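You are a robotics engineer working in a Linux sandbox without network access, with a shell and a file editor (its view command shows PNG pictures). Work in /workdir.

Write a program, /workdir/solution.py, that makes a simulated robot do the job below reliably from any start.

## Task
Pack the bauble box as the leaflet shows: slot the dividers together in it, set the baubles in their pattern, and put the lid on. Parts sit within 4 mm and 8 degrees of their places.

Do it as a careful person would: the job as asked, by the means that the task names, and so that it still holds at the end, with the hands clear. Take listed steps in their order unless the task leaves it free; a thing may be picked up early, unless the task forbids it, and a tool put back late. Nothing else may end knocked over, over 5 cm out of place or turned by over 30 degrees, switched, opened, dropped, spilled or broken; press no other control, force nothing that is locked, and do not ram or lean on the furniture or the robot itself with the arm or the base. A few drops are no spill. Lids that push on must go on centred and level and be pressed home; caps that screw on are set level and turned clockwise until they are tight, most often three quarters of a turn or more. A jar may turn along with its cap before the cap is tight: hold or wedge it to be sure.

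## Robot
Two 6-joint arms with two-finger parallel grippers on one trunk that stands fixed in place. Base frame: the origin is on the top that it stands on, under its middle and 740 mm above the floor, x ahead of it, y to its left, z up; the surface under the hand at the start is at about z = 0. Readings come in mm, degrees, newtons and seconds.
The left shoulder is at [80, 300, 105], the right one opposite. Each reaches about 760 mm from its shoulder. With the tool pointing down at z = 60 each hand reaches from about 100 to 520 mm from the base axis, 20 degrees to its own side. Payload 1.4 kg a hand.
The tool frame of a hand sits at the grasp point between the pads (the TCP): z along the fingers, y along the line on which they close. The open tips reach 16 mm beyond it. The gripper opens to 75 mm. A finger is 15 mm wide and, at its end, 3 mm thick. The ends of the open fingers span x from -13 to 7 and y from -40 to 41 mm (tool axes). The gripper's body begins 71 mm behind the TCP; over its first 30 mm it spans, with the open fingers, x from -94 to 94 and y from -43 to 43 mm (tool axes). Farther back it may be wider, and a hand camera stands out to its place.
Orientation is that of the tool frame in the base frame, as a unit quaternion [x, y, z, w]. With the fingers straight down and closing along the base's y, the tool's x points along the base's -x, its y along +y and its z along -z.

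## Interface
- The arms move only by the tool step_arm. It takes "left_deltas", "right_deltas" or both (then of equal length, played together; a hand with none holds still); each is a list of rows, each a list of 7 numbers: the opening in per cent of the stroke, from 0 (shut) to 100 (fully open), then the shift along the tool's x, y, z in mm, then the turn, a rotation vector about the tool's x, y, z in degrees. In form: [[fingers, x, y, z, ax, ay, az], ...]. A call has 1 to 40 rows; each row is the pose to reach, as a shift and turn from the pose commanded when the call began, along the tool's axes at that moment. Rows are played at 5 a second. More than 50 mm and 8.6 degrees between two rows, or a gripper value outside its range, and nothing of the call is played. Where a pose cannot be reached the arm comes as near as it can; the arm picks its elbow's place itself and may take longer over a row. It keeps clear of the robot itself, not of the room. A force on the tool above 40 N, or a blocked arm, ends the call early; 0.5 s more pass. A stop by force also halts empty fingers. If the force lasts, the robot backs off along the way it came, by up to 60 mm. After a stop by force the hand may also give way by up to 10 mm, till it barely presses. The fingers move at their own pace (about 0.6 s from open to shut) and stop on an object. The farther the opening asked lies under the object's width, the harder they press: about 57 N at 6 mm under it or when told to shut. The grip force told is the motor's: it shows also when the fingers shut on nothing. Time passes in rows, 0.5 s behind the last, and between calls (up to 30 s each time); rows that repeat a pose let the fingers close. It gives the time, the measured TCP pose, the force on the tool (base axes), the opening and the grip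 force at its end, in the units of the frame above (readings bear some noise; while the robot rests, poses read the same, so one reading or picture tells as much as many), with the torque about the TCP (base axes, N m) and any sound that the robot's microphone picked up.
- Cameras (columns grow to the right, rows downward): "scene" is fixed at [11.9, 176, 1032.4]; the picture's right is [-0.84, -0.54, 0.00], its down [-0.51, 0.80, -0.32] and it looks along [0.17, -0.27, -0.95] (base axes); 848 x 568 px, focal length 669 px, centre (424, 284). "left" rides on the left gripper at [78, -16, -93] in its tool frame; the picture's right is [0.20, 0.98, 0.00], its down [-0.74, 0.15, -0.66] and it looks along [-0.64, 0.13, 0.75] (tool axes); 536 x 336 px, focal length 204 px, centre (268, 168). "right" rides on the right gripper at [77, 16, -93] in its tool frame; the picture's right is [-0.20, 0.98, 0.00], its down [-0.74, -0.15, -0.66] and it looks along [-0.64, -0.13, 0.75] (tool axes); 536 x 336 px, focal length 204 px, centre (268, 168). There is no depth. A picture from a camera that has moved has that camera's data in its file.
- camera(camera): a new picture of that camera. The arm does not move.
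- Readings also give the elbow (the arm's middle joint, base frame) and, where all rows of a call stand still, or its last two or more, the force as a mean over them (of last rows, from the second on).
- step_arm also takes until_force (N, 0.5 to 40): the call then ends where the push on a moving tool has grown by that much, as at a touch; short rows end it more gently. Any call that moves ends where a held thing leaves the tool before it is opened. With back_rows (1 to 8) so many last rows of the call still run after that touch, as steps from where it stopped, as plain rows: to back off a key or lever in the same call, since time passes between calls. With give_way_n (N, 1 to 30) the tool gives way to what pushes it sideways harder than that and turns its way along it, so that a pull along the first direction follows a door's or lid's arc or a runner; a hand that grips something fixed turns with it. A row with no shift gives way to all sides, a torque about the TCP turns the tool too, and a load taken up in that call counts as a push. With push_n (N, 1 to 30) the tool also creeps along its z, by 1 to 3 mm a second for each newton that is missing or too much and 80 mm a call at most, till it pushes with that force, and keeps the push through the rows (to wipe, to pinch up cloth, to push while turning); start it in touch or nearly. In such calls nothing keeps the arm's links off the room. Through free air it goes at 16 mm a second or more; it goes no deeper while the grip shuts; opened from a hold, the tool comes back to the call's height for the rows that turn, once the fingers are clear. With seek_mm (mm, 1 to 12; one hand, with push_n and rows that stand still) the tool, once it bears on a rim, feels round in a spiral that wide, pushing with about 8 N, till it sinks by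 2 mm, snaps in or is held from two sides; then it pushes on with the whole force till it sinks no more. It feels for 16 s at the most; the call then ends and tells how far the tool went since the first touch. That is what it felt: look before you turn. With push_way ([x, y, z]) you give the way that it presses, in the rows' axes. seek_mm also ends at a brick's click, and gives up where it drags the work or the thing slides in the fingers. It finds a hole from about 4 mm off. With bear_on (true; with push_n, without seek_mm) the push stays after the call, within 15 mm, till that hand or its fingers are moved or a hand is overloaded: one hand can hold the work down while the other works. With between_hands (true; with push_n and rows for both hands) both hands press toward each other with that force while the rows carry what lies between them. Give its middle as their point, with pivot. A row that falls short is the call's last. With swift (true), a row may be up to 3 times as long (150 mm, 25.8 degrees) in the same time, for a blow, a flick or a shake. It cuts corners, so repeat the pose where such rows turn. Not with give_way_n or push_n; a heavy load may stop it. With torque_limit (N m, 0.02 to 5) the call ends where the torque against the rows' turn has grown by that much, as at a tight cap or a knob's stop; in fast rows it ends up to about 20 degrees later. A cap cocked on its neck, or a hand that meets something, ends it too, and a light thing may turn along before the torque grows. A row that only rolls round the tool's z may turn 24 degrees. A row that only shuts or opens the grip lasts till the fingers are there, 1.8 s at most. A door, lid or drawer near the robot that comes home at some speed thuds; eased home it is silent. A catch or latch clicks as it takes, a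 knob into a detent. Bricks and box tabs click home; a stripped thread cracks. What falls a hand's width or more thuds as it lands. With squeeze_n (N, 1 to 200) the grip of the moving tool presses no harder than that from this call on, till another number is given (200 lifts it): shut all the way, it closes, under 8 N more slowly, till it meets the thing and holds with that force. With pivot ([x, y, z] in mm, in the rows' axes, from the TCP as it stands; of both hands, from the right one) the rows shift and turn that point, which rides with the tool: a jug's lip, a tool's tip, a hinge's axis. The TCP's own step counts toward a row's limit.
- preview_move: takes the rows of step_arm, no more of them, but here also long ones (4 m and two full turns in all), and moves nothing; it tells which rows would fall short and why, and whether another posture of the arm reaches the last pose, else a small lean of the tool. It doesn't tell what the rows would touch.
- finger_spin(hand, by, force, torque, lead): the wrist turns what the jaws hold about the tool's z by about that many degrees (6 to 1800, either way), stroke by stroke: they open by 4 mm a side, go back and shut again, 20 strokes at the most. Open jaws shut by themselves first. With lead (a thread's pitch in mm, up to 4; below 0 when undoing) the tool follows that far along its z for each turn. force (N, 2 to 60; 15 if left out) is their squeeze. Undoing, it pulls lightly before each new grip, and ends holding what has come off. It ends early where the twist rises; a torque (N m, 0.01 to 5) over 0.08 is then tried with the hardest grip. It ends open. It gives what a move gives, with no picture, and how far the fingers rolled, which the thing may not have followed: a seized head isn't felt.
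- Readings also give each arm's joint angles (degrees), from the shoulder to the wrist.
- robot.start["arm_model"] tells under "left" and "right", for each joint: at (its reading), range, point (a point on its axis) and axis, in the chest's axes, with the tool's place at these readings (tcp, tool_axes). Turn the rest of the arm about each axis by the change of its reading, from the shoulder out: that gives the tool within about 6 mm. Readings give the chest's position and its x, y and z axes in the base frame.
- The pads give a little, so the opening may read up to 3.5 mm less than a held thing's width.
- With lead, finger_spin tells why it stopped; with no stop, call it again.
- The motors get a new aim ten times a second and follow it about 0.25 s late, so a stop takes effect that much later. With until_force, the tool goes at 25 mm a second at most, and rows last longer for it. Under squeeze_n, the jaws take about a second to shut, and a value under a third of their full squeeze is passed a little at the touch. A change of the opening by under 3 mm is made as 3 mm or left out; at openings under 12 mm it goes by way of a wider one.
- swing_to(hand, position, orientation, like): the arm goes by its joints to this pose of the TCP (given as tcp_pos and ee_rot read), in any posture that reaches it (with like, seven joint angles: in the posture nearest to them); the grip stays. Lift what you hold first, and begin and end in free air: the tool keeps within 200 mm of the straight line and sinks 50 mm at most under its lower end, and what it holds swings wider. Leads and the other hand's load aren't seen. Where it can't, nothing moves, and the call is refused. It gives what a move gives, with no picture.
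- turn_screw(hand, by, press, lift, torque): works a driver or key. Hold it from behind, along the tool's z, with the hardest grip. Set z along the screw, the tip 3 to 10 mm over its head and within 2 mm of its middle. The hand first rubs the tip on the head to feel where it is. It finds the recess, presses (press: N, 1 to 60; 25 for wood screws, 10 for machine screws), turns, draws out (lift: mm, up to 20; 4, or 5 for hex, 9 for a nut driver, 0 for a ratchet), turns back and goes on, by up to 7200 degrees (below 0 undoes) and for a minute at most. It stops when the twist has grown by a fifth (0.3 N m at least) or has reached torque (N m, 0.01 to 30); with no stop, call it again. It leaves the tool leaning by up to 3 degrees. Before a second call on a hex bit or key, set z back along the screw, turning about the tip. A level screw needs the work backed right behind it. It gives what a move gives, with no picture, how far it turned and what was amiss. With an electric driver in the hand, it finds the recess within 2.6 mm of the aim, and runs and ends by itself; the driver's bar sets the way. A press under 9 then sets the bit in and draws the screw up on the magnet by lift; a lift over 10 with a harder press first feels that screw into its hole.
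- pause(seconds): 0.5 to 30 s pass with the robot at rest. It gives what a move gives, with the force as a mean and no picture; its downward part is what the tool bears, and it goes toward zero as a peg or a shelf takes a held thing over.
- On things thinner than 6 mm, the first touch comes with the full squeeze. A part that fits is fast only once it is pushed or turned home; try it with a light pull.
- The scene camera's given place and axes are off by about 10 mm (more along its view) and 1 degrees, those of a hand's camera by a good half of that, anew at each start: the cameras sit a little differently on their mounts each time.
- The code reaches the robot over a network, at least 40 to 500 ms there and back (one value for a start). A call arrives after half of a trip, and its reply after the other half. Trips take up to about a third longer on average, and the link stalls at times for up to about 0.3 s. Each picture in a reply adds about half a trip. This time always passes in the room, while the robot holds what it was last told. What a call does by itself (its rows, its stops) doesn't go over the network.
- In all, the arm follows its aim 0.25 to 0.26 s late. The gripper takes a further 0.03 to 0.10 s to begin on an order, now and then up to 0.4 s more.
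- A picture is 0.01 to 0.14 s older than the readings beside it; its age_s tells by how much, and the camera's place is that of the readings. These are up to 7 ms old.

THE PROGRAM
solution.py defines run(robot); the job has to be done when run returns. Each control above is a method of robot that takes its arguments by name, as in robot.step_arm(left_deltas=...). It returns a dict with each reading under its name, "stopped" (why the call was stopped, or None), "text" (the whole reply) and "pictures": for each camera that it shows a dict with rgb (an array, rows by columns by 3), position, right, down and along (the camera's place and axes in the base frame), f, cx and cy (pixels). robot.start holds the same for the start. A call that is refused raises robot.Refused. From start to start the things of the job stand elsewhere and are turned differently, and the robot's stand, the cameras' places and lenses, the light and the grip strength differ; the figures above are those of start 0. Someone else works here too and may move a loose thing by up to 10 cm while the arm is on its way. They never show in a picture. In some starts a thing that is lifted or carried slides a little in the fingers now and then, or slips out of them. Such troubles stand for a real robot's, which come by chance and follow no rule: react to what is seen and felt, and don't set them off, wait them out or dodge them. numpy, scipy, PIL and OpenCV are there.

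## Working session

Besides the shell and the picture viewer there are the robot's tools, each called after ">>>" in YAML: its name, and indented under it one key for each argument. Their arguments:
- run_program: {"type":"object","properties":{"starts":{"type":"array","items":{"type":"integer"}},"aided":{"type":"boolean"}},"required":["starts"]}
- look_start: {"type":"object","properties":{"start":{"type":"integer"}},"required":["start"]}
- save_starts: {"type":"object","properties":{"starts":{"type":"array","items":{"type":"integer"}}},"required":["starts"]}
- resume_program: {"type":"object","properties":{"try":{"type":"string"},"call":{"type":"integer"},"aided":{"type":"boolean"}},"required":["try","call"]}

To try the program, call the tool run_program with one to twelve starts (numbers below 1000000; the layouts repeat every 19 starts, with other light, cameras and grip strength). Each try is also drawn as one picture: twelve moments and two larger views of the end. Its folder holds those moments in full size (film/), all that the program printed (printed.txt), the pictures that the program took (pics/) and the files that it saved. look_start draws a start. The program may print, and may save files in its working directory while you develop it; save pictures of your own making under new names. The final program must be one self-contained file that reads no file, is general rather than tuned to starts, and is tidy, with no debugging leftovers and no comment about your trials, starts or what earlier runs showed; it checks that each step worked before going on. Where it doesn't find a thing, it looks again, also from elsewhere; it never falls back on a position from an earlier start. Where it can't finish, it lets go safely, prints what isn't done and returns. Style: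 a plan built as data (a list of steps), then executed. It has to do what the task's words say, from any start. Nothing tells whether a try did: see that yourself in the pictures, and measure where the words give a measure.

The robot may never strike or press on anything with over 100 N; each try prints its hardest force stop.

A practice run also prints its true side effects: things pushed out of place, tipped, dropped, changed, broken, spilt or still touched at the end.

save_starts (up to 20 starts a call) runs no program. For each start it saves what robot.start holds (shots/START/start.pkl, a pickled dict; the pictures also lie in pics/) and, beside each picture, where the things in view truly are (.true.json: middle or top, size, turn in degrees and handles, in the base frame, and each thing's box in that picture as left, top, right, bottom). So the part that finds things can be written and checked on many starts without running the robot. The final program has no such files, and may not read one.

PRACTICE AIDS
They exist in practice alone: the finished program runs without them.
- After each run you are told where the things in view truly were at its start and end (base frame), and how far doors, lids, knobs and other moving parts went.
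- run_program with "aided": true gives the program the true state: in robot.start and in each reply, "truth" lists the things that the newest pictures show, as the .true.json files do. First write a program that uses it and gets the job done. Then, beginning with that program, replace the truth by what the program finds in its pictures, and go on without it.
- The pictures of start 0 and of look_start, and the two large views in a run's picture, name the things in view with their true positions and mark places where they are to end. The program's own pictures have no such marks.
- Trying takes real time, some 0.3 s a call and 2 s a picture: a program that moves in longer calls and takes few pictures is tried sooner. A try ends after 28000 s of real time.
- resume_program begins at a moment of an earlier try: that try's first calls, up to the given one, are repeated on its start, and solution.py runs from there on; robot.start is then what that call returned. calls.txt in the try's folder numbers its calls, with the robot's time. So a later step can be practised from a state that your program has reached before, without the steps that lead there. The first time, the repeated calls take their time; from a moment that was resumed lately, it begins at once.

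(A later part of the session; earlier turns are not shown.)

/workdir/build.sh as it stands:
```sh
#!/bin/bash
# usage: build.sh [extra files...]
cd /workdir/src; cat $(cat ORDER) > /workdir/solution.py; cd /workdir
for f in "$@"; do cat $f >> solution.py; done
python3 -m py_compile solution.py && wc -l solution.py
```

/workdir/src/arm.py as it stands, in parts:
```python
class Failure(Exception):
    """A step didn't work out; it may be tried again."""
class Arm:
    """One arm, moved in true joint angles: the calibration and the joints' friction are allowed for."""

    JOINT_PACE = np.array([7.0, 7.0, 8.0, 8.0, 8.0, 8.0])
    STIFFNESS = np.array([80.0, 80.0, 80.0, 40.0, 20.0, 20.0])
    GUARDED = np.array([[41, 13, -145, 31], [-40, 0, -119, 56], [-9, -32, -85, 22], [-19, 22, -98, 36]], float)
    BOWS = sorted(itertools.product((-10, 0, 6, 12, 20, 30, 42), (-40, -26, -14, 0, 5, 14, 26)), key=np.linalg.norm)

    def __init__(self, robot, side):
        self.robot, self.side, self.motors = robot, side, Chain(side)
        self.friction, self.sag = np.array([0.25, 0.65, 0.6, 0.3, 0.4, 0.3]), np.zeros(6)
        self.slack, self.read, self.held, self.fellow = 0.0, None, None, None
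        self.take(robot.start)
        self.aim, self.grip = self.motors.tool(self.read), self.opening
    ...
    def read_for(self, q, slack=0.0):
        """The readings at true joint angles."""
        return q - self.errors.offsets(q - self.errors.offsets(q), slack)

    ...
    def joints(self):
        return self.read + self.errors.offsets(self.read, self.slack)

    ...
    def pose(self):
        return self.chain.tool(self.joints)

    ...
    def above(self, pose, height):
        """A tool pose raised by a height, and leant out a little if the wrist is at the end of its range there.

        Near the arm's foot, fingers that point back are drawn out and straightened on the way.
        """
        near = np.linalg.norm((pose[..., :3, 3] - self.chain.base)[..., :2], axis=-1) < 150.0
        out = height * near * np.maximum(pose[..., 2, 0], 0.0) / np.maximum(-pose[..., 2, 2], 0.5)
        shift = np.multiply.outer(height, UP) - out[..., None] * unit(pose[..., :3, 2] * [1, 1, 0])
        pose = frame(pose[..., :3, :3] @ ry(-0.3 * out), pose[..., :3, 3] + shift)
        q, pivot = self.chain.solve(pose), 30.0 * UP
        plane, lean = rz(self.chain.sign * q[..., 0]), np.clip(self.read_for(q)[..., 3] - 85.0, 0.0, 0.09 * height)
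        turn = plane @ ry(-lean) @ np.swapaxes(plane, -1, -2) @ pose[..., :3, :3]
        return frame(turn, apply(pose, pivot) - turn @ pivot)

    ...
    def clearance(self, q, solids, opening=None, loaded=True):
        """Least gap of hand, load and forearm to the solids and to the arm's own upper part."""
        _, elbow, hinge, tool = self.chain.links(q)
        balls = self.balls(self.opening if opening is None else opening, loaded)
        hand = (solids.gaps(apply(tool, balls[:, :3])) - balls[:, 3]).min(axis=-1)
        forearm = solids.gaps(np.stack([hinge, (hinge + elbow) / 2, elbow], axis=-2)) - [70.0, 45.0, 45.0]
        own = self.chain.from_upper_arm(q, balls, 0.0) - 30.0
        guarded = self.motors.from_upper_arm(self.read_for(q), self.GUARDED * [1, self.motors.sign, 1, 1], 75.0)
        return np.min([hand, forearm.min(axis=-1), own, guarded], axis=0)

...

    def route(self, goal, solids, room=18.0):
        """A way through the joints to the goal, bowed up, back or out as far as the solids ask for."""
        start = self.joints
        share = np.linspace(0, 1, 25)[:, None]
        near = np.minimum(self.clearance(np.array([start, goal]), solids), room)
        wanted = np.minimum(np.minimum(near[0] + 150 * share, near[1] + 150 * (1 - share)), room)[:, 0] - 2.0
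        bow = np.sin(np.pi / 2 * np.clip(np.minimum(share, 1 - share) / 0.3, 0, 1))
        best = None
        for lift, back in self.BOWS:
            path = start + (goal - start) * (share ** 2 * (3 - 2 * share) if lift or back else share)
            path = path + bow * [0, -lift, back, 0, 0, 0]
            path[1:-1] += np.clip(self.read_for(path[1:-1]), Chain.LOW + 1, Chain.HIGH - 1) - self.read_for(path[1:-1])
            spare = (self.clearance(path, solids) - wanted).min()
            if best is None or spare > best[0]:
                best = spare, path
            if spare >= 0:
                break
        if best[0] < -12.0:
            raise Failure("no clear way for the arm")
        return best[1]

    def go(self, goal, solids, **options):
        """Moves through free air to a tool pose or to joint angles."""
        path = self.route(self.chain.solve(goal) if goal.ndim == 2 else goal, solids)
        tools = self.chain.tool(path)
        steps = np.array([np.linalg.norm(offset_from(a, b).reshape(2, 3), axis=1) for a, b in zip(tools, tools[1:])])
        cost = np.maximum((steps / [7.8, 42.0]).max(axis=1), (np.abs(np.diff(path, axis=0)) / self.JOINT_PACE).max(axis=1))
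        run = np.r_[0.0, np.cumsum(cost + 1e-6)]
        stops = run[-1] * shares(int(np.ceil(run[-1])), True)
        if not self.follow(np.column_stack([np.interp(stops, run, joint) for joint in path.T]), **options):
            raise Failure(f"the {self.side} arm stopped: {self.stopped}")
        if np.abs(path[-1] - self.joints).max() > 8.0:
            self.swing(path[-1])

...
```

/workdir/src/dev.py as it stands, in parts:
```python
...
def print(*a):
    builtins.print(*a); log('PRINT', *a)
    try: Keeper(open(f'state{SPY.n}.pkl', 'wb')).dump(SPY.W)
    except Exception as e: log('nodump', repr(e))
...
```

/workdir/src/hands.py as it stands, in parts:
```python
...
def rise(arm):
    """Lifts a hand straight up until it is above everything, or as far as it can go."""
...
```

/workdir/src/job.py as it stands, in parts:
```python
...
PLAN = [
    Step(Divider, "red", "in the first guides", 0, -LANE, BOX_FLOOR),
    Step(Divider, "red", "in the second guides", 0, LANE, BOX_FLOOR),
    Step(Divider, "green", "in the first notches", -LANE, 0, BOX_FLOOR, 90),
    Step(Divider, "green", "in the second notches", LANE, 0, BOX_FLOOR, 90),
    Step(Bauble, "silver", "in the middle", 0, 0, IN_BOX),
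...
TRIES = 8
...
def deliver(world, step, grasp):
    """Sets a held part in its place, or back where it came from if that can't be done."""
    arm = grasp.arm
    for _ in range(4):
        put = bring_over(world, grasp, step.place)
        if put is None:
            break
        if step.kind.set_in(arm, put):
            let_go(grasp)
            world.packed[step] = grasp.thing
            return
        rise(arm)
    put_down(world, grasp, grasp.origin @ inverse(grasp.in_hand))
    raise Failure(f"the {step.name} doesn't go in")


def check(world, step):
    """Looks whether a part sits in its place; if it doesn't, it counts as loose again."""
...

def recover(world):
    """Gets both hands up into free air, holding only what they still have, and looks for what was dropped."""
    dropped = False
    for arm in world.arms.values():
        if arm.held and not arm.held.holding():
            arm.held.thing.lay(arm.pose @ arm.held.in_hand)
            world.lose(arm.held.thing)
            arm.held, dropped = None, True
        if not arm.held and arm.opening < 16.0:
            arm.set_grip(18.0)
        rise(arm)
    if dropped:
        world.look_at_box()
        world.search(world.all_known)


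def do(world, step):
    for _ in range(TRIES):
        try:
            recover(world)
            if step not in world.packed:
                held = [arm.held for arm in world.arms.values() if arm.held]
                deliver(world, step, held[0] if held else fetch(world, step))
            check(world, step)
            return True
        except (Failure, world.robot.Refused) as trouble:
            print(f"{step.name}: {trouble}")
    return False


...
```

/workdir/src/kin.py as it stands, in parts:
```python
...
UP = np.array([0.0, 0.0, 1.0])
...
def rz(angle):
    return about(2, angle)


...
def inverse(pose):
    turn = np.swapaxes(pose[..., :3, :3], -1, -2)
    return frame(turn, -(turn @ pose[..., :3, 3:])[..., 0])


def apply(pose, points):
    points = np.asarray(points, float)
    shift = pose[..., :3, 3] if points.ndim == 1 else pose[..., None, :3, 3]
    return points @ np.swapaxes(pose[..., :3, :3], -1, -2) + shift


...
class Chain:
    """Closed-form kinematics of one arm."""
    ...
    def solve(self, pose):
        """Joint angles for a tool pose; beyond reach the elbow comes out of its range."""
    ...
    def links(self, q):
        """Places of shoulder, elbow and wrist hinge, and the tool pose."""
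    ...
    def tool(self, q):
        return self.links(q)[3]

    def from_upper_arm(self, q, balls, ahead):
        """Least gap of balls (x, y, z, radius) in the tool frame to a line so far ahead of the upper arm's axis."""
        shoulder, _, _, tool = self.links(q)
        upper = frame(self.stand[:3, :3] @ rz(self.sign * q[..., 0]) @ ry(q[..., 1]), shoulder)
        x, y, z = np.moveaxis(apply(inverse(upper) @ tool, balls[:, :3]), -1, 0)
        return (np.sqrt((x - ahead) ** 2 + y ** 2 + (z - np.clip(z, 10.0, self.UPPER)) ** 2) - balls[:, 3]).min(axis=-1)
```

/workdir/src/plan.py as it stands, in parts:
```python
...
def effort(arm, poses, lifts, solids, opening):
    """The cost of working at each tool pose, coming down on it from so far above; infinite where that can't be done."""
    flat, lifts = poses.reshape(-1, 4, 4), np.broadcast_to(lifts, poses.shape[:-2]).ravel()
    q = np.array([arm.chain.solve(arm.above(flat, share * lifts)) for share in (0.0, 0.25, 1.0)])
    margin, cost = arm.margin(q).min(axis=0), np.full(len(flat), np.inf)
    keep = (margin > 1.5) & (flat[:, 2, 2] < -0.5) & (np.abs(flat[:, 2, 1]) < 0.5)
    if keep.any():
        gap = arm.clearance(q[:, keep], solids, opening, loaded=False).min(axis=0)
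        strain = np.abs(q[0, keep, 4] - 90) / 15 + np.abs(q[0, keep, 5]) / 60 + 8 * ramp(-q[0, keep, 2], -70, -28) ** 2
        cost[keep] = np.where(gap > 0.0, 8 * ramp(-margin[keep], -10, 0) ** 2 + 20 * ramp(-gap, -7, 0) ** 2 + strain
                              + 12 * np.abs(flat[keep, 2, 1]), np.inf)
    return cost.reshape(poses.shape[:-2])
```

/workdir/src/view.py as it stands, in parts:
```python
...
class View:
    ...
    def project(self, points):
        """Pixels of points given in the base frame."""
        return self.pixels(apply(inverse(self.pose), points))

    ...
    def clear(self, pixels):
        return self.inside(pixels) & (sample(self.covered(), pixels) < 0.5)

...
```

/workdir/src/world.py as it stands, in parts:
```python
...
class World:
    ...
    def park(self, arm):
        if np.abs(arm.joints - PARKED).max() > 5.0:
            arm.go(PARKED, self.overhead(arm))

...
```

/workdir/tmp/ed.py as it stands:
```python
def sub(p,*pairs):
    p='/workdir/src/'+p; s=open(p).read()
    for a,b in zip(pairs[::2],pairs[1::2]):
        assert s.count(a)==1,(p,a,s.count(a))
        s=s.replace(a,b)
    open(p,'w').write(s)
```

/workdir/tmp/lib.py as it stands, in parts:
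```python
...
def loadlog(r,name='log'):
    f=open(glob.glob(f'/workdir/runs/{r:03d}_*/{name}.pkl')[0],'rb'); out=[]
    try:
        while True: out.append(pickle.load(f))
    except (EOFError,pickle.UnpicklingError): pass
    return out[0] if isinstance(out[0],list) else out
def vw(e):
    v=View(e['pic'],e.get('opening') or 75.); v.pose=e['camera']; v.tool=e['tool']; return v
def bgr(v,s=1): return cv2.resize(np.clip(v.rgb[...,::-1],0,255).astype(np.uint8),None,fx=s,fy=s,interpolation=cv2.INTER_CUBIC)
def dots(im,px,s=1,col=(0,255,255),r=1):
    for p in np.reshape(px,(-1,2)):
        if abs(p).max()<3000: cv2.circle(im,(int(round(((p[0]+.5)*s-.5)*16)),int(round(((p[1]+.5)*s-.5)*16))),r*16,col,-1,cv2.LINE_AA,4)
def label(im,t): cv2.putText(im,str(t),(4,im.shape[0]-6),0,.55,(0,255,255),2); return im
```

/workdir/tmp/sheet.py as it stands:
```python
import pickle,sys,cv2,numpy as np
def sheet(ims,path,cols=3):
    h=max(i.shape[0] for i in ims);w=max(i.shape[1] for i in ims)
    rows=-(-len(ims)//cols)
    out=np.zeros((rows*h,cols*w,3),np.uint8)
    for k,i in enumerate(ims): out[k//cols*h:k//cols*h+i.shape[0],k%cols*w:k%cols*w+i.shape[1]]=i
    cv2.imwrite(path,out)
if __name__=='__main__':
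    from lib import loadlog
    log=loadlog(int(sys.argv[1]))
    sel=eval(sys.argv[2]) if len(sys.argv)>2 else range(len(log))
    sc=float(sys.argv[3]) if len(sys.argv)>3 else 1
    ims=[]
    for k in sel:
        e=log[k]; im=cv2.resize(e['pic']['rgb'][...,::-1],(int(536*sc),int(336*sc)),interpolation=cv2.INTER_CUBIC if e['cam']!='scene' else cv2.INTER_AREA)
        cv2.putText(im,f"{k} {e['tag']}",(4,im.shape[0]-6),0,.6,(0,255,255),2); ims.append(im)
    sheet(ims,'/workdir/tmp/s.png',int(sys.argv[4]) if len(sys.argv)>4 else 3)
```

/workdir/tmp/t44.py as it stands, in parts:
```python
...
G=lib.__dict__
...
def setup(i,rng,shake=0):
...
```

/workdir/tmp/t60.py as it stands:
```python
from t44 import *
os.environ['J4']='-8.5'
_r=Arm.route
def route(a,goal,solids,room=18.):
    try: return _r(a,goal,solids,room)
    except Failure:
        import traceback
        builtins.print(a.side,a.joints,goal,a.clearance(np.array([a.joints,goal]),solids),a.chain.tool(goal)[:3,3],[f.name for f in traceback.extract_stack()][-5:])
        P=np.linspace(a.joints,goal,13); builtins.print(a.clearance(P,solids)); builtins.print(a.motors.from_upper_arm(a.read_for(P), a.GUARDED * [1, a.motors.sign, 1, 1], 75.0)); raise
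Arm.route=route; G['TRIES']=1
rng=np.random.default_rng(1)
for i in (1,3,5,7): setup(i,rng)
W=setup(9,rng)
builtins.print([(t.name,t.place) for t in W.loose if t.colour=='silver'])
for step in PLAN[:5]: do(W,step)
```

```bash
cd /workdir/tmp; python3 - <<'E'
from ed import sub
sub('arm.py', '''    def route(self, goal, solids, room=18.0):
        """A way through the joints to the goal, bowed up, back or out as far as the solids ask for."""
        start = self.joints
        share''', '''    def bowed(self, start, goal, solids, room=18.0):
        """A way between joint angles, bowed up, back or out as far as the solids ask for, and the room that it spares."""
        share''', '''        if best[0] < -12.0:
            raise Failure("no clear way for the arm")
        return best[1]
''', '''        return best

    def route(self, goal, solids):
        """A way through the joints to the goal: direct, or else by way of a posture in the open."""
        spare, path = self.bowed(self.joints, goal, solids)
        if spare < -4.0:
            middle = np.r_[self.IN_THE_OPEN, (self.joints[5] + goal[5]) / 2]
            spares, legs = zip(self.bowed(self.joints, middle, solids), self.bowed(middle, goal, solids))
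            if min(spares) > spare:
                spare, path = min(spares), np.vstack(legs)
        if spare < -12.0:
            raise Failure("no clear way for the arm")
        return path
''', '''    GUARDED =''', '''    IN_THE_OPEN = np.array([20.0, -12.0, 98.0, 72.0, 90.0])
    GUARDED =''')
sub('job.py', '''def recover(world):
    """Gets both hands up into free air, holding only what they still have, and looks for what was dropped."""
''', '''def recover(world):
    """Gets both hands up and away, holding only what they still have, and looks for what was dropped."""
''', '''        rise(arm)
    if dropped:
''', '''        rise(arm)
    for arm in world.arms.values():
        if not arm.held:
            world.park(arm)
    if dropped:
''', '''    for _ in range(TRIES):
        try:
            recover(world)
''', '''    for attempt in range(TRIES):
        try:
            if attempt:
                recover(world)
''')
E
sed -i 's/_r=Arm.route/_r=Arm.route/; s/def route(a,goal,solids,room=18.):/def route(a,goal,solids):/; s/_r(a,goal,solids,room)/_r(a,goal,solids)/' t60.py; python3 t60.py;  (J4=-8.5 python3 t44.py "range(0,19)" 2 1 > o1.txt 2>&1 &  J4=7 python3 t44.py "range(0,19)" 3 1 > o2.txt 2>&1; wait); cat o1.txt o2.txt
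```

```text
[('the silver bauble', array([ 132., -198.,   18.]))]
0 [ 147. -111.] rL6 rL6 gR9 gR8 sR1 gL7 gR0 gR1 gR0 rR0 rR1 rR1 rR0 pL2 t 442 pics 70 cpu 3
1 [234. 139.] rL6 rL5 gL13 gR11 sR0 gR0 gL0 gR1 gL1 rL0 rL1 rR2 rR0 pL3 t 456 pics 70 cpu 4
2 [371. 238.] rL6 rL9 gL8 gL16 sL0 gL0 gL0 gL0 gL1 ~rL80 ~rR4 rL0 rL1 rL0 rL1 pL3 t 497 pics 81 cpu 9
3 [332.  46.] rL6 rL4 gR7 gR9 sL0 gR0 gL0 gR0 ? rR0 rR1 ~rR62 ~rR5 rR0 ? pL4 t 457 pics 71 cpu 8
4 [292. 153.] rL3 rL9 gR10 gR10 sL0 gL0 gL0 gL0 gR1 ~rR60 ~rR6 rL0 rL1 rL1 rR1 pL2 t 510 pics 81 cpu 6
5 [337. -19.] rL8 rL7 gR8 gR8 ~sR161 ~sL50 ~sR6 sR0 gR0 gR0 gL0 gR0 rR1 rR1 rR0 rR0 pL4 t 541 pics 85 cpu 7
6 [252. 251.] rL5 rL13 gL8 gL39 
     <green divider in the second notches: a straight move is out of reach> gL79 
     <green divider in the second notches: a straight move is out of reach> gL119 
     <green divider in the second notches: a straight move is out of reach> gL159 
     <green divider in the second notches: a straight move is out of reach> gL199 
     <green divider in the second notches: a straight move is out of reach> gL239 
     <green divider in the second notches: a straight move is out of reach> gL279 
     <green divider in the second notches: a straight move is out of reach> gL319 
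     <green divider in the second notches: a straight move is out of reach> FAILED t 201 pics 31 cpu 1
7 [380. 106.] rL5 rL5 gR9 gR11 sL2 gL0 gL0 gR1 gL0 rL1 ~rR7 rL0 rR1 ~rR16 rL0 pL3 t 537 pics 82 cpu 9
8 [348.  83.] rL6 rL6 gR11 gR10 sL0 gL0 gR1 gL0 gL0 rL0 rL2 rL1 rR0 pL3 t 442 pics 70 cpu 5
9 [375. 131.] rL5 rL9 gR9 gR11 sL1 gL0 gL0 gL0 ~gR73 ~gR6 gL0 rR1 rR0 rL1 rL4 pL3 t 519 pics 81 cpu 8
10 [215. 146.] rL4 rL4 gR6 gR7 sR1 gR0 gR0 gL0 ? ~rR16 rR1 rR0 rL1 ~rR119 ~rL13 rL1 pL3 t 518 pics 82 cpu 9
11 [199.  69.] rL7 rL4 gR9 gR8 sL15 gR0 gR0 gL0 gR0 ~rR70 ~rR5 rR0 rR0 rR0 ~rR56 ~rR5 rR0 pL2 t 584 pics 92 cpu 10
12 [349. 144.] rL5 rL5 gR9 gR10 ~sL60 ~sR5 sL0 gL0 gL0 gL0 ~gR47 ~gL4 gL0 rL0 rL2 rR0 rR0 pL3 t 589 pics 92 cpu 8
13 [312. 165.] rL4 rL10 gR10 gR12 sL0 gL0 gL1 gL0 gL1 rL1 rL1 rL1 rL1 pL3 t 434 pics 70 cpu 3
14 [400. 239.] rL4 rL7 gL10 gL16 sL0 gL0 gL0 gL2 gL0 rL0 rL1 rL0 rL1 pL4 t 428 pics 70 cpu 3
15 [285. 109.] rL6 rL6 gR10 gR9 sL0 gL0 gL0 gL0 gR1 rR1 rL1 ~rR68 ~rR7 rL1 ~rR55 ~rR7 rL1 pL2 t 576 pics 90 cpu 11
16 [195. 122.] rL5 rL5 gR7 gR16 sR1 gL0 gR6 gL0 ? rR0 rL0 rR0 rR0 pL3 t 436 pics 65 cpu 4
17 [199. 128.] rL4 rL8 gR6 gR7 sL0 gL0 gL0 ~gL60 ~gR5 gR0 gL2 ~rR50 ~rR6 rL0 rR1 rR0 ~rR71 ~rR6 rL0 pL2 t 647 pics 103 cpu 15
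18 [253. 189.] rL4 rL5 gL9 gR10 sL0 gL0 ~gR6 gL0 gL1 gL2 rL1 rL0 rL1 ~rR90 ~rR10 rL1 pL3 t 542 pics 86 cpu 11
0 [226. -46.] rL3 rL3 gR5 gR5 ~sR1 sR1 gR0 gL17 gR1 gR0 rR0 rR0 rR0 rR0 pL1 t 450 pics 75 cpu 4
1 [237. 157.] rL3 rL4 gR8 gR5 sR0 gR0 gR0 gR1 gL3 rL0 rL0 rR1 rR0 pL0 t 436 pics 70 cpu 5
2 [373. 284.] rL3 rL3 gL5 gL7 sL0 gL0 gL0 gL0 gL1 ~rR106 ~rR6 rL0 rL0 rL0 rL0 pL0 t 483 pics 81 cpu 10
3 [327.  57.] rL2 rL3 gR4 gR4 sL0 gL0 gL0 gR0 ? rR0 rR0 ~rR74 ~rR4 rL0 ? pL1 t 437 pics 70 cpu 10
4 [408. 240.] rL3 rL3 gL7 gL9 sL0 gL0 gL0 gL1 gL0 ~rL67 ~rR4 rL0 rL1 rL1 rL1 pL0 t 484 pics 81 cpu 8
5 [296.  15.] rL3 rL3 gR4 gR5 
     <silver bauble in the middle: no hand can take the silver bauble to its place> 
     <silver bauble in the middle: no hand can take the silver bauble to its place> 
     <silver bauble in the middle: no hand can take the silver bauble to its place> 
     <silver bauble in the middle: no hand can take the silver bauble to its place> 
     <silver bauble in the middle: no hand can take the silver bauble to its place> 
     <silver bauble in the middle: no hand can take the silver bauble to its place> 
     <silver bauble in the middle: no hand can take the silver bauble to its place> 
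     <silver bauble in the middle: no hand can take the silver bauble to its place> FAILED t 243 pics 36 cpu 7
6 [233. 227.] rL3 rL3 gL4 gL31 sL1 gL1 gL1 gL0 ~gL68 ~gL4 gL0 rL1 rR0 rL0 rL0 pL0 t 476 pics 81 cpu 9
7 [290. 196.] rL2 rL2 gR8 gR9 sL3 gL0 gL0 gL0 gR1 rL1 ~rR7 rL3 rR0 ~rR72 ~rR9 rL0 pL0 t 532 pics 87 cpu 13
8 [412.  84.] rL3 rL3 gL8 gR8 
     <green divider in the second notches: a straight move is out of reach> 
     <green divider in the second notches: a straight move is out of reach> 
     <green divider in the second notches: a straight move is out of reach> 
     <green divider in the second notches: a straight move is out of reach> 
     <green divider in the second notches: a straight move is out of reach> 
     <green divider in the second notches: a straight move is out of reach> 
     <green divider in the second notches: a straight move is out of reach> 
     <green divider in the second notches: a straight move is out of reach> FAILED t 165 pics 26 cpu 1
9 [341. 123.] rL3 rL3 gR6 gR8 sL1 gL0 gL0 gL0 ~gR45 ~gL5 gL0 rR0 rL0 rL1 rL1 pL1 t 497 pics 81 cpu 6
10 [225. 132.] rL2 rL3 gR4 gR4 sL0 gR0 gR0 gR0 ? ~rR16 rR0 rL0 rL0 ~rR118 ~rR9 rR0 pL1 t 506 pics 82 cpu 12
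11 [209. 104.] rL3 rL3 gR5 gR5 ~sR8 sR1 gR0 gR0 gL1 gR0 ~rR54 ~rR6 rR0 rR0 rR0 ~rR51 ~rR6 rR0 pL1 t 575 pics 96 cpu 13
12 [180. 128.] rL2 rL2 gR5 gR4 ~sR61 ~sR6 sL0 gL0 gR0 gR0 ~gR76 ~gR7 gL0 rL0 rR0 rR0 rR1 pL1 t 575 pics 92 cpu 12
13 [419. 213.] rL3 rL3 gL7 gL9 sL0 gL0 gL0 gL0 gL0 rL1 rL0 rL0 rL0 pL1 t 421 pics 70 cpu 4
14 [386. 210.] rL3 rL3 gL7 gL9 sL0 gL0 gL0 gL1 gL0 rL1 rL0 rL0 rL0 pL1 t 408 pics 70 cpu 4
15 [419. 182.] rL3 rL3 gL10 gR17 sL0 gL0 gL0 gL0 gL2 rL0 rL0 ~rR46 ~rR5 rL0 ~rL53 ~rR4 rL0 pL0 t 558 pics 92 cpu 18
16 [202. 169.] rL3 rL3 gL5 gR12 sL1 gR4 gR1 gR0 ? rL1 rR0 rR0 rL0 pL1 t 421 pics 65 cpu 3
17 [363. 173.] rL2 rL2 gR8 gR9 sL0 ~gL99 ~gR10 gL0 gL0 gL0 gL4 ~rR53 ~rL4 rL0 rL0 rR0 ~rR63 ~rR3 rL0 pL1 t 632 pics 103 cpu 10
18 [238. 182.] rL3 rL3 gL5 gR8 sL0 gR1 ~gR4 gL0 gL0 gL1 rL0 rL0 rL1 ~rR61 ~rR6 rL1 pL0 t 531 pics 87 cpu 9
```

```bash
cd /workdir/tmp; cat > t61.py <<'E'
from lib import *
L=loadlog(720); ims=[]
for k,e in enumerate(L):
    v=vw(e)
    for b in ([60,300,5],):
        p=v.project(np.array(b,float))
        if v.clear(p) and apply(inverse(v.pose),np.array(b,float))[2]>50 and len(ims)<4:
            im=bgr(v,1.5)
            for x,col in ((60,(0,255,255)),(26,(255,0,255))):
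                dots(im,v.project([x,300,5]+35*rz(np.arange(0,360,10.))[:,:,0]),1.5,col)
            ims.append(label(im,k))
print(len(ims)); sheet(ims,'s.png',2)
E
python3 t61.py
cat > t60.py <<'E'
from t44 import *
import traceback
_l=Arm.line
def line(a,*p,**k):
    try: return _l(a,*p,**k)
    except Failure:
        builtins.print(a.side,a.read,a.read_for(a.chain.solve(p[-1])),a.pose[:3,3],p[-1][:3,3],[f.name for f in traceback.extract_stack()][-5:]); raise
Arm.line=line; G['TRIES']=1
for J,seed,n in (('-8.5',2,6),('7',3,8)):
    os.environ['J4']=J; rng=np.random.default_rng(seed)
    for i in range(n): setup(i,rng,1)
    W=setup(n,rng,1)
    for step in PLAN[:4]: do(W,step)
E
python3 t60.py
```

```text
1
left [ 32.9   54.22  32.21  78.57  62.97 -51.71] [ 33.12  65.14  20.82  84.58  62.97 -51.71] [457.84 -19.56 104.53] [459.98 -20.85  57.35] ['fetch', 'pk', 'pick', 'come_down', 'line']
right [47.65 46.81 43.97 70.45 97.35 48.21] [47.52 58.53 24.64 82.95 97.34 48.18] [403.26  58.61  97.65] [404.85  60.66  86.01] ['do', 'deliver', 'set_in', 'slide_home', 'line']
```

View /workdir/tmp/s.png

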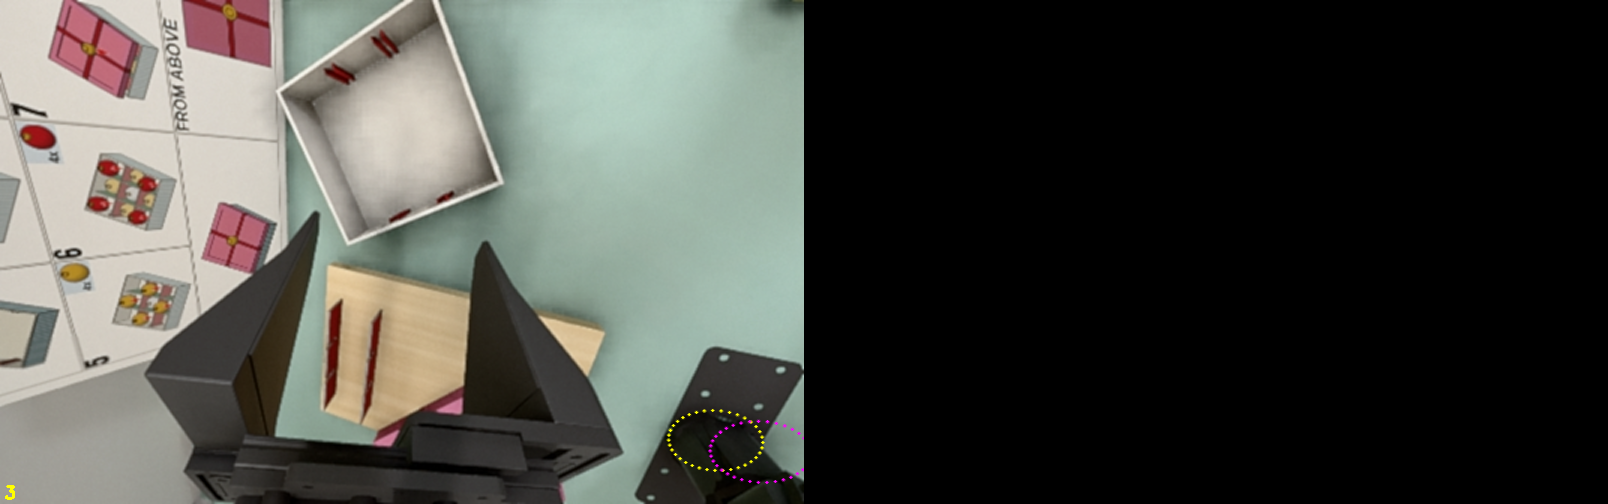

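```bash
cd /workdir/tmp; cat > t62.py <<'E'
from lib import *
for run in (720,20,920,820):
    M=loadlog(run,'moves')
    for s in ('left','right'):
        c=Chain(s); D=[];E=[]
        for n,name,tag,kw,r in M:
            q=np.delete(r[s+'_joint angles'],2); D.append(c.tool(q)[:3,3]-r[s+'_tcp_pos']); E.append(c.links(q)[1]-r[s+'_elbow'])
        print(run,s,np.mean(D,0),np.std(D,0),np.mean(E,0),np.std(E,0))
E
python3 t62.py
```

```text
720 left [ 0.    0.   -0.07] [0.15 0.22 0.21] [0.   0.03 0.02] [0.32 0.26 0.31]
720 right [-0.06 -0.04  0.01] [0.16 0.18 0.21] [-0.02 -0.01 -0.26] [0.27 0.24 0.3 ]
20 left [ 0.01 -0.01 -0.11] [0.19 0.19 0.27] [-0.02  0.08 -0.1 ] [0.31 0.33 0.23]
20 right [-0.03 -0.02  0.05] [0.2  0.17 0.25] [-0.12 -0.03  0.13] [0.35 0.21 0.33]
920 left [-0.    0.03 -0.03] [0.18 0.2  0.21] [ 0.08 -0.04  0.08] [0.4  0.28 0.3 ]
920 right [ 0.    0.   -0.05] [0.2  0.21 0.23] [ 0.04  0.04 -0.02] [0.3  0.34 0.33]
820 left [-0.    0.   -0.05] [0.21 0.22 0.24] [ 0.03  0.02 -0.08] [0.31 0.33 0.28]
820 right [ 0.06 -0.09  0.  ] [0.18 0.16 0.21] [ 0.08 -0.1  -0.04] [0.39 0.3  0.24]
```

```bash
cd /workdir/tmp; python3 - <<'E'
from ed import sub
sub('arm.py', '''        q, pivot = self.chain.solve(pose), 30.0 * UP
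        plane, lean = rz(self.chain.sign * q[..., 0]), np.clip(self.read_for(q)[..., 3] - 85.0, 0.0, 0.09 * height)
''', '''        read, pivot = self.read_for(self.chain.solve(pose)), 30.0 * UP
        lean = np.clip(np.maximum(read[..., 3] - 85.0, (36.0 - read[..., 2]) / 4), 0.0, 0.09 * height)
        plane = rz(self.chain.sign * read[..., 0])
''', 'if the wrist is at the end of its range there', 'if the arm is at the end of its range there',
'''        _, elbow, hinge, tool = self.chain.links(q)
        balls''', '''        tool = self.chain.tool(q)
        built = self.motors.solve(tool)
        _, elbow, hinge, _ = self.motors.links(built)
        balls''', 'own = self.chain.from_upper_arm(q, balls, 0.0) - 30.0', 'own = self.motors.from_upper_arm(built, balls, 0.0) - 30.0')
sub('plan.py', 'for share in (0.0, 0.25, 1.0)])', 'for share in (0.0, 0.12, 0.25, 0.6, 1.0)])', 'arm.clearance(q[:, keep], solids', 'arm.clearance(q[::2, keep], solids')
E
(J4=-8.5 python3 t44.py "range(0,19)" 2 1 > o1.txt 2>&1 &  J4=7 python3 t44.py "range(0,19)" 3 1 > o2.txt 2>&1; wait); cat o1.txt o2.txt | grep -B1 -A1 "<" | cut -c1-150 | head -40; cd ..; ./build.sh src/dev.py
```

```text
6 [252. 251.] rL6 rL13 gL8 
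     <green divider in the second notches: no hand can take the green divider to its place> 
     <green divider in the second notches: no hand can take the green divider to its place> 
     <green divider in the second notches: no hand can take the green divider to its place> 
     <green divider in the second notches: no hand can take the green divider to its place> 
     <green divider in the second notches: no hand can take the green divider to its place> 
     <green divider in the second notches: no hand can take the green divider to its place> 
     <green divider in the second notches: no hand can take the green divider to its place> 
     <green divider in the second notches: no hand can take the green divider to its place> FAILED t 167 pics 23 cpu 1
7 [380. 106.] rL6 rL5 gR9 gR11 sL2 gL0 gL0 gR1 gL0 rL1 ~rR7 rL0 rR1 ~rR16 rL0 pL3 t 537 pics 82 cpu 10
--
5 [296.  15.] rL3 rL3 gR4 gR5 
     <silver bauble in the middle: no hand can take the silver bauble to its place> 
     <silver bauble in the middle: no hand can take the silver bauble to its place> 
     <silver bauble in the middle: no hand can take the silver bauble to its place> 
     <silver bauble in the middle: no hand can take the silver bauble to its place> 
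     <silver bauble in the middle: no hand can take the silver bauble to its place> 
     <silver bauble in the middle: no hand can take the silver bauble to its place> 
     <silver bauble in the middle: no hand can take the silver bauble to its place> 
     <silver bauble in the middle: no hand can take the silver bauble to its place> FAILED t 243 pics 36 cpu 10
6 [233. 227.] rL3 rL3 gL4 gL11 sL1 gL1 gL1 gL0 ~gL68 ~gL4 gL0 rL1 rR0 rL0 rL0 pL0 t 476 pics 81 cpu 9
2324 solution.py
```

>>> run_program:
  starts: [5,3,4,6,7,9]
  aided: true

```text
start 5: the program ran to its end; ended at 766 s after 453 calls; force stops 0; side effects: none; picture: runs/021_start5/film.png
truly, at the start (base frame, mm): bauble box middle [352.0, 47.0, 27.0], turned 83.0 degrees; red divider middle [416.0, 294.0, 26.0], turned -91.0 degrees; red divider middle [464.0, 293.0, 26.0], turned -91.0 degrees; green divider middle [412.0, -220.0, 26.0], turned -90.0 degrees; green divider middle [460.0, -220.0, 26.0], turned -90.0 degrees; silver bauble middle [135.0, -336.0, 17.0], turned -61.0 degrees; gold bauble middle [164.0, -188.0, 21.0], turned 59.0 degrees; gold bauble middle [230.0, -220.0, 33.0], turned -90.0 degrees; gold bauble middle [354.0, -284.0, 33.0], turned -90.0 degrees; gold bauble middle [292.0, -156.0, 33.0], turned -90.0 degrees; red bauble middle [292.0, -220.0, 33.0], turned -90.0 degrees; red bauble middle [354.0, -156.0, 33.0], turned -90.0 degrees; red bauble middle [292.0, -284.0, 33.0], turned -90.0 degrees; red bauble middle [354.0, -220.0, 33.0], turned -90.0 degrees; window lid middle [267.0, 263.0, 37.0], turned 86.0 degrees; parts board middle [344.0, 296.0, 8.0], turned -91.0 degrees
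truly, at the end (base frame, mm): bauble box middle [351.0, 48.0, 27.0], turned 83.0 degrees; red divider middle [374.0, 45.0, 24.0], turned 83.0 degrees; red divider middle [329.0, 51.0, 24.0], turned -97.0 degrees; green divider middle [349.0, 25.0, 24.0], turned 173.0 degrees; green divider middle [354.0, 71.0, 24.0], turned 173.0 degrees; silver bauble middle [352.0, 48.0, 25.0], turned 98.0 degrees; gold bauble middle [305.0, 54.0, 25.0], turned 91.0 degrees; gold bauble middle [345.0, 0.0, 25.0], turned -66.0 degrees; gold bauble middle [398.0, 43.0, 25.0], turned -48.0 degrees; gold bauble middle [356.0, 95.0, 25.0], turned -68.0 degrees; red bauble middle [298.0, 7.0, 25.0], turned -57.0 degrees; red bauble middle [310.0, 100.0, 25.0], turned -56.0 degrees; red bauble middle [403.0, 89.0, 25.0], turned -46.0 degrees; red bauble middle [393.0, -3.0, 25.0], turned -56.0 degrees; window lid middle [351.0, 49.0, 58.0], turned 83.0 degrees; parts board middle [344.0, 296.0, 8.0], turned -91.0 degrees
not done: []
end t 765.6 pics 103

start 3: the program ran to its end; ended at 685 s after 447 calls; force stops 0; side effects: none; picture: runs/021_start3/film.png
truly, at the start (base frame, mm): bauble box middle [392.0, 55.0, 27.0], turned -60.0 degrees; red divider middle [395.0, 301.0, 26.0], turned -92.0 degrees; red divider middle [443.0, 300.0, 26.0], turned -92.0 degrees; green divider middle [432.0, -168.0, 26.0], turned -89.0 degrees; green divider middle [480.0, -167.0, 26.0], turned -89.0 degrees; silver bauble middle [152.0, -143.0, 21.0], turned 68.0 degrees; gold bauble middle [140.0, -64.0, 21.0], turned 49.0 degrees; gold bauble middle [375.0, -233.0, 33.0], turned -89.0 degrees; gold bauble middle [311.0, -106.0, 33.0], turned -89.0 degrees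; red bauble middle [373.0, -105.0, 33.0], turned -89.0 degrees; red bauble middle [313.0, -234.0, 33.0], turned -89.0 degrees; red bauble middle [459.0, -322.0, 17.0], turned -148.0 degrees; window lid middle [277.0, 398.0, 37.0], turned -132.0 degrees; parts board middle [323.0, 303.0, 8.0], turned -92.0 degrees; parts board middle [360.0, -169.0, 8.0], turned -89.0 degrees; box leaflet middle [615.0, 70.0, 133.0], turned -90.0 degrees
truly, at the end (base frame, mm): bauble box middle [390.0, 53.0, 27.0], turned -61.0 degrees; red divider middle [370.0, 42.0, 24.0], turned 119.0 degrees; red divider middle [410.0, 64.0, 24.0], turned -61.0 degrees; green divider middle [401.0, 33.0, 24.0], turned -151.0 degrees; green divider middle [380.0, 73.0, 24.0], turned -151.0 degrees; silver bauble middle [389.0, 54.0, 25.0], turned 107.0 degrees; gold bauble middle [350.0, 33.0, 25.0], turned 28.0 degrees; gold bauble middle [428.0, 75.0, 25.0], turned 100.0 degrees; gold bauble middle [414.0, 14.0, 25.0], turned -56.0 degrees; gold bauble middle [368.0, 95.0, 25.0], turned -85.0 degrees; red bauble middle [371.0, -12.0, 25.0], turned -81.0 degrees; red bauble middle [326.0, 73.0, 25.0], turned -70.0 degrees; red bauble middle [454.0, 35.0, 25.0], turned -60.0 degrees; red bauble middle [406.0, 118.0, 25.0], turned -71.0 degrees; window lid middle [389.0, 54.0, 58.0], turned -151.0 degrees; parts board middle [323.0, 303.0, 8.0], turned -92.0 degrees
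gold bauble at the fourth side: the fingers missed the gold bauble
not done: []
end t 684.6 pics 101

start 4: the program ran to its end; ended at 844 s after 448 calls; force stops 0; side effects: none; picture: runs/021_start4/film.png
truly, at the start (base frame, mm): bauble box middle [340.0, 195.0, 27.0], turned -63.0 degrees; red divider middle [430.0, 467.0, 26.0], turned -89.0 degrees; red divider middle [478.0, 467.0, 26.0], turned -89.0 degrees; green divider middle [421.0, -56.0, 26.0], turned -90.0 degrees; green divider middle [469.0, -56.0, 26.0], turned -90.0 degrees; silver bauble middle [144.0, 10.0, 21.0], turned 8.0 degrees; gold bauble middle [167.0, -87.0, 21.0], turned 53.0 degrees; gold bauble middle [167.0, 71.0, 21.0], turned -47.0 degrees; gold bauble middle [363.0, -121.0, 33.0], turned -90.0 degrees; gold bauble middle [301.0, 7.0, 33.0], turned -90.0 degrees; red bauble middle [423.0, 108.0, 17.0], turned 90.0 degrees; red bauble middle [363.0, 7.0, 33.0], turned -90.0 degrees; red bauble middle [301.0, -121.0, 33.0], turned -90.0 degrees; red bauble middle [363.0, -57.0, 33.0], turned -90.0 degrees; window lid middle [274.0, 470.0, 37.0], turned -176.0 degrees; parts board middle [358.0, 466.0, 8.0], turned -89.0 degrees
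truly, at the end (base frame, mm): bauble box middle [338.0, 194.0, 27.0], turned -63.0 degrees; red divider middle [359.0, 205.0, 24.0], turned 117.0 degrees; red divider middle [318.0, 184.0, 24.0], turned 117.0 degrees; green divider middle [349.0, 174.0, 24.0], turned 27.0 degrees; green divider middle [328.0, 215.0, 24.0], turned 27.0 degrees; silver bauble middle [338.0, 193.0, 25.0], turned 57.0 degrees; gold bauble middle [378.0, 215.0, 25.0], turned 111.0 degrees; gold bauble middle [317.0, 236.0, 25.0], turned -1.0 degrees; gold bauble middle [359.0, 151.0, 25.0], turned -62.0 degrees; gold bauble middle [296.0, 173.0, 25.0], turned -65.0 degrees; red bauble middle [276.0, 214.0, 25.0], turned -140.0 degrees; red bauble middle [317.0, 130.0, 25.0], turned -82.0 degrees; red bauble middle [359.0, 257.0, 25.0], turned -34.0 degrees; red bauble middle [401.0, 174.0, 25.0], turned -64.0 degrees; window lid middle [337.0, 194.0, 58.0], turned 117.0 degrees; parts board middle [358.0, 466.0, 8.0], turned -89.0 degrees
gold bauble at the third side: the fingers missed the gold bauble
pink lid on the box: the fingers missed the pink lid
not done: []
end t 844.1 pics 97

start 6: the program ran to its end; ended at 846 s after 473 calls; force stops 0; side effects: none; picture: runs/021_start6/film.png
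truly, at the start (base frame, mm): bauble box middle [308.0, 183.0, 27.0], turned 79.0 degrees; red divider middle [423.0, 467.0, 26.0], turned -86.0 degrees; red divider middle [470.0, 470.0, 26.0], turned -86.0 degrees; green divider middle [412.0, -20.0, 26.0], turned -90.0 degrees; green divider middle [460.0, -20.0, 26.0], turned -90.0 degrees; silver bauble middle [142.0, -9.0, 21.0], turned -45.0 degrees; gold bauble middle [147.0, -98.0, 21.0], turned -6.0 degrees; gold bauble middle [153.0, 56.0, 21.0], turned -10.0 degrees; gold bauble middle [302.0, -172.0, 17.0], turned -180.0 degrees; gold bauble middle [292.0, 44.0, 33.0], turned -90.0 degrees; red bauble middle [292.0, -20.0, 33.0], turned -90.0 degrees; red bauble middle [354.0, 44.0, 33.0], turned -90.0 degrees; red bauble middle [292.0, -84.0, 33.0], turned -90.0 degrees; red bauble middle [354.0, -20.0, 33.0], turned -90.0 degrees; window lid middle [309.0, 369.0, 37.0], turned -83.0 degrees; parts board middle [351.0, 461.0, 8.0], turned -86.0 degrees
truly, at the end (base frame, mm): bauble box middle [316.0, 176.0, 27.0], turned 80.0 degrees; red divider middle [339.0, 171.0, 24.0], turned -100.0 degrees; red divider middle [293.0, 180.0, 24.0], turned -100.0 degrees; green divider middle [312.0, 153.0, 24.0], turned -10.0 degrees; green divider middle [321.0, 198.0, 24.0], turned -10.0 degrees; silver bauble middle [317.0, 176.0, 25.0], turned 8.0 degrees; gold bauble middle [309.0, 129.0, 25.0], turned 45.0 degrees; gold bauble middle [270.0, 184.0, 25.0], turned 30.0 degrees; gold bauble middle [362.0, 168.0, 25.0], turned 10.0 degrees; gold bauble middle [325.0, 222.0, 25.0], turned -62.0 degrees; red bauble middle [261.0, 139.0, 25.0], turned -81.0 degrees; red bauble middle [276.0, 230.0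, 25.0], turned -68.0 degrees; red bauble middle [369.0, 213.0, 25.0], turned -51.0 degrees; red bauble middle [352.0, 122.0, 25.0], turned -71.0 degrees; window lid middle [315.0, 175.0, 58.0], turned -100.0 degrees; parts board middle [352.0, 461.0, 8.0], turned -86.0 degrees
green divider in the first notches: the green divider in the first notches doesn't go in
not done: []
end t 846.0 pics 100

start 7: the program ran to its end; ended at 658 s after 426 calls; force stops 0; side effects: none; picture: runs/021_start7/film.png
truly, at the start (base frame, mm): bauble box middle [317.0, 126.0, 27.0], turned -9.0 degrees; red divider middle [417.0, 384.0, 26.0], turned -93.0 degrees; red divider middle [465.0, 381.0, 26.0], turned -93.0 degrees; green divider middle [412.0, -120.0, 26.0], turned -90.0 degrees; green divider middle [460.0, -120.0, 26.0], turned -90.0 degrees; silver bauble middle [166.0, -232.0, 21.0], turned 159.0 degrees; gold bauble middle [137.0, -165.0, 21.0], turned 84.0 degrees; gold bauble middle [169.0, -57.0, 21.0], turned 126.0 degrees; gold bauble middle [354.0, -184.0, 33.0], turned -90.0 degrees; gold bauble middle [292.0, -56.0, 33.0], turned -90.0 degrees; red bauble middle [446.0, -264.0, 18.0], turned -180.0 degrees; red bauble middle [291.0, -123.0, 33.0], turned 0.0 degrees; red bauble middle [292.0, -184.0, 33.0], turned -90.0 degrees; red bauble middle [354.0, -120.0, 33.0], turned -90.0 degrees; window lid middle [261.0, 338.0, 37.0], turned 110.0 degrees; parts board middle [345.0, 388.0, 8.0], turned -93.0 degrees
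truly, at the end (base frame, mm): bauble box middle [317.0, 126.0, 27.0], turned -10.0 degrees; red divider middle [321.0, 149.0, 24.0], turned 170.0 degrees; red divider middle [313.0, 103.0, 24.0], turned 170.0 degrees; green divider middle [339.0, 122.0, 24.0], turned -99.0 degrees; green divider middle [294.0, 130.0, 24.0], turned -100.0 degrees; silver bauble middle [318.0, 125.0, 25.0], turned -140.0 degrees; gold bauble middle [325.0, 172.0, 25.0], turned 136.0 degrees; gold bauble middle [309.0, 79.0, 25.0], turned 116.0 degrees; gold bauble middle [363.0, 118.0, 25.0], turned -49.0 degrees; gold bauble middle [271.0, 134.0, 25.0], turned -71.0 degrees; red bauble middle [277.0, 180.0, 25.0], turned -82.0 degrees; red bauble middle [262.0, 87.0, 25.0], turned -18.0 degrees; red bauble middle [371.0, 165.0, 25.0], turned -62.0 degrees; red bauble middle [356.0, 71.0, 25.0], turned -69.0 degrees; window lid middle [316.0, 126.0, 58.0], turned 80.0 degrees; parts board middle [345.0, 388.0, 8.0], turned -93.0 degrees
red bauble in the third corner: the fingers missed the red bauble
not done: []
end t 658.2 pics 92

start 9: the program ran to its end; ended at 608 s after 406 calls; force stops 0; side effects: none; picture: runs/021_start9/film.png
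truly, at the start (base frame, mm): bauble box middle [277.0, 138.0, 27.0], turned 124.0 degrees; red divider middle [415.0, 405.0, 26.0], turned -78.0 degrees; red divider middle [462.0, 415.0, 26.0], turned -78.0 degrees; green divider middle [418.0, -111.0, 26.0], turned -90.0 degrees; green divider middle [466.0, -111.0, 26.0], turned -90.0 degrees; silver bauble middle [132.0, -198.0, 21.0], turned -92.0 degrees; gold bauble middle [158.0, -131.0, 21.0], turned 3.0 degrees; gold bauble middle [137.0, -58.0, 21.0], turned 165.0 degrees; gold bauble middle [406.0, -264.0, 17.0], turned 95.0 degrees; gold bauble middle [297.0, -48.0, 33.0], turned -90.0 degrees; red bauble middle [298.0, -112.0, 33.0], turned -90.0 degrees; red bauble middle [359.0, -48.0, 33.0], turned -90.0 degrees; red bauble middle [298.0, -176.0, 33.0], turned -90.0 degrees; red bauble middle [360.0, -112.0, 33.0], turned -90.0 degrees; window lid middle [282.0, 474.0, 37.0], turned 161.0 degrees; parts board middle [345.0, 391.0, 8.0], turned -78.0 degrees
truly, at the end (base frame, mm): bauble box middle [277.0, 137.0, 27.0], turned 123.0 degrees; red divider middle [296.0, 149.0, 24.0], turned 123.0 degrees; red divider middle [258.0, 124.0, 24.0], turned 123.0 degrees; green divider middle [289.0, 117.0, 24.0], turned -146.0 degrees; green divider middle [264.0, 156.0, 24.0], turned -146.0 degrees; silver bauble middle [277.0, 137.0, 25.0], turned -38.0 degrees; gold bauble middle [302.0, 97.0, 25.0], turned 48.0 degrees; gold bauble middle [238.0, 111.0, 25.0], turned -162.0 degrees; gold bauble middle [315.0, 164.0, 25.0], turned 83.0 degrees; gold bauble middle [250.0, 176.0, 25.0], turned -67.0 degrees; red bauble middle [264.0, 73.0, 25.0], turned -76.0 degrees; red bauble middle [211.0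, 150.0, 25.0], turned -88.0 degrees; red bauble middle [290.0, 201.0, 25.0], turned -54.0 degrees; red bauble middle [340.0, 125.0, 25.0], turned -76.0 degrees; window lid middle [276.0, 138.0, 58.0], turned 123.0 degrees; parts board middle [345.0, 391.0, 8.0], turned -78.0 degrees
not done: []
end t 608.4 pics 93
```

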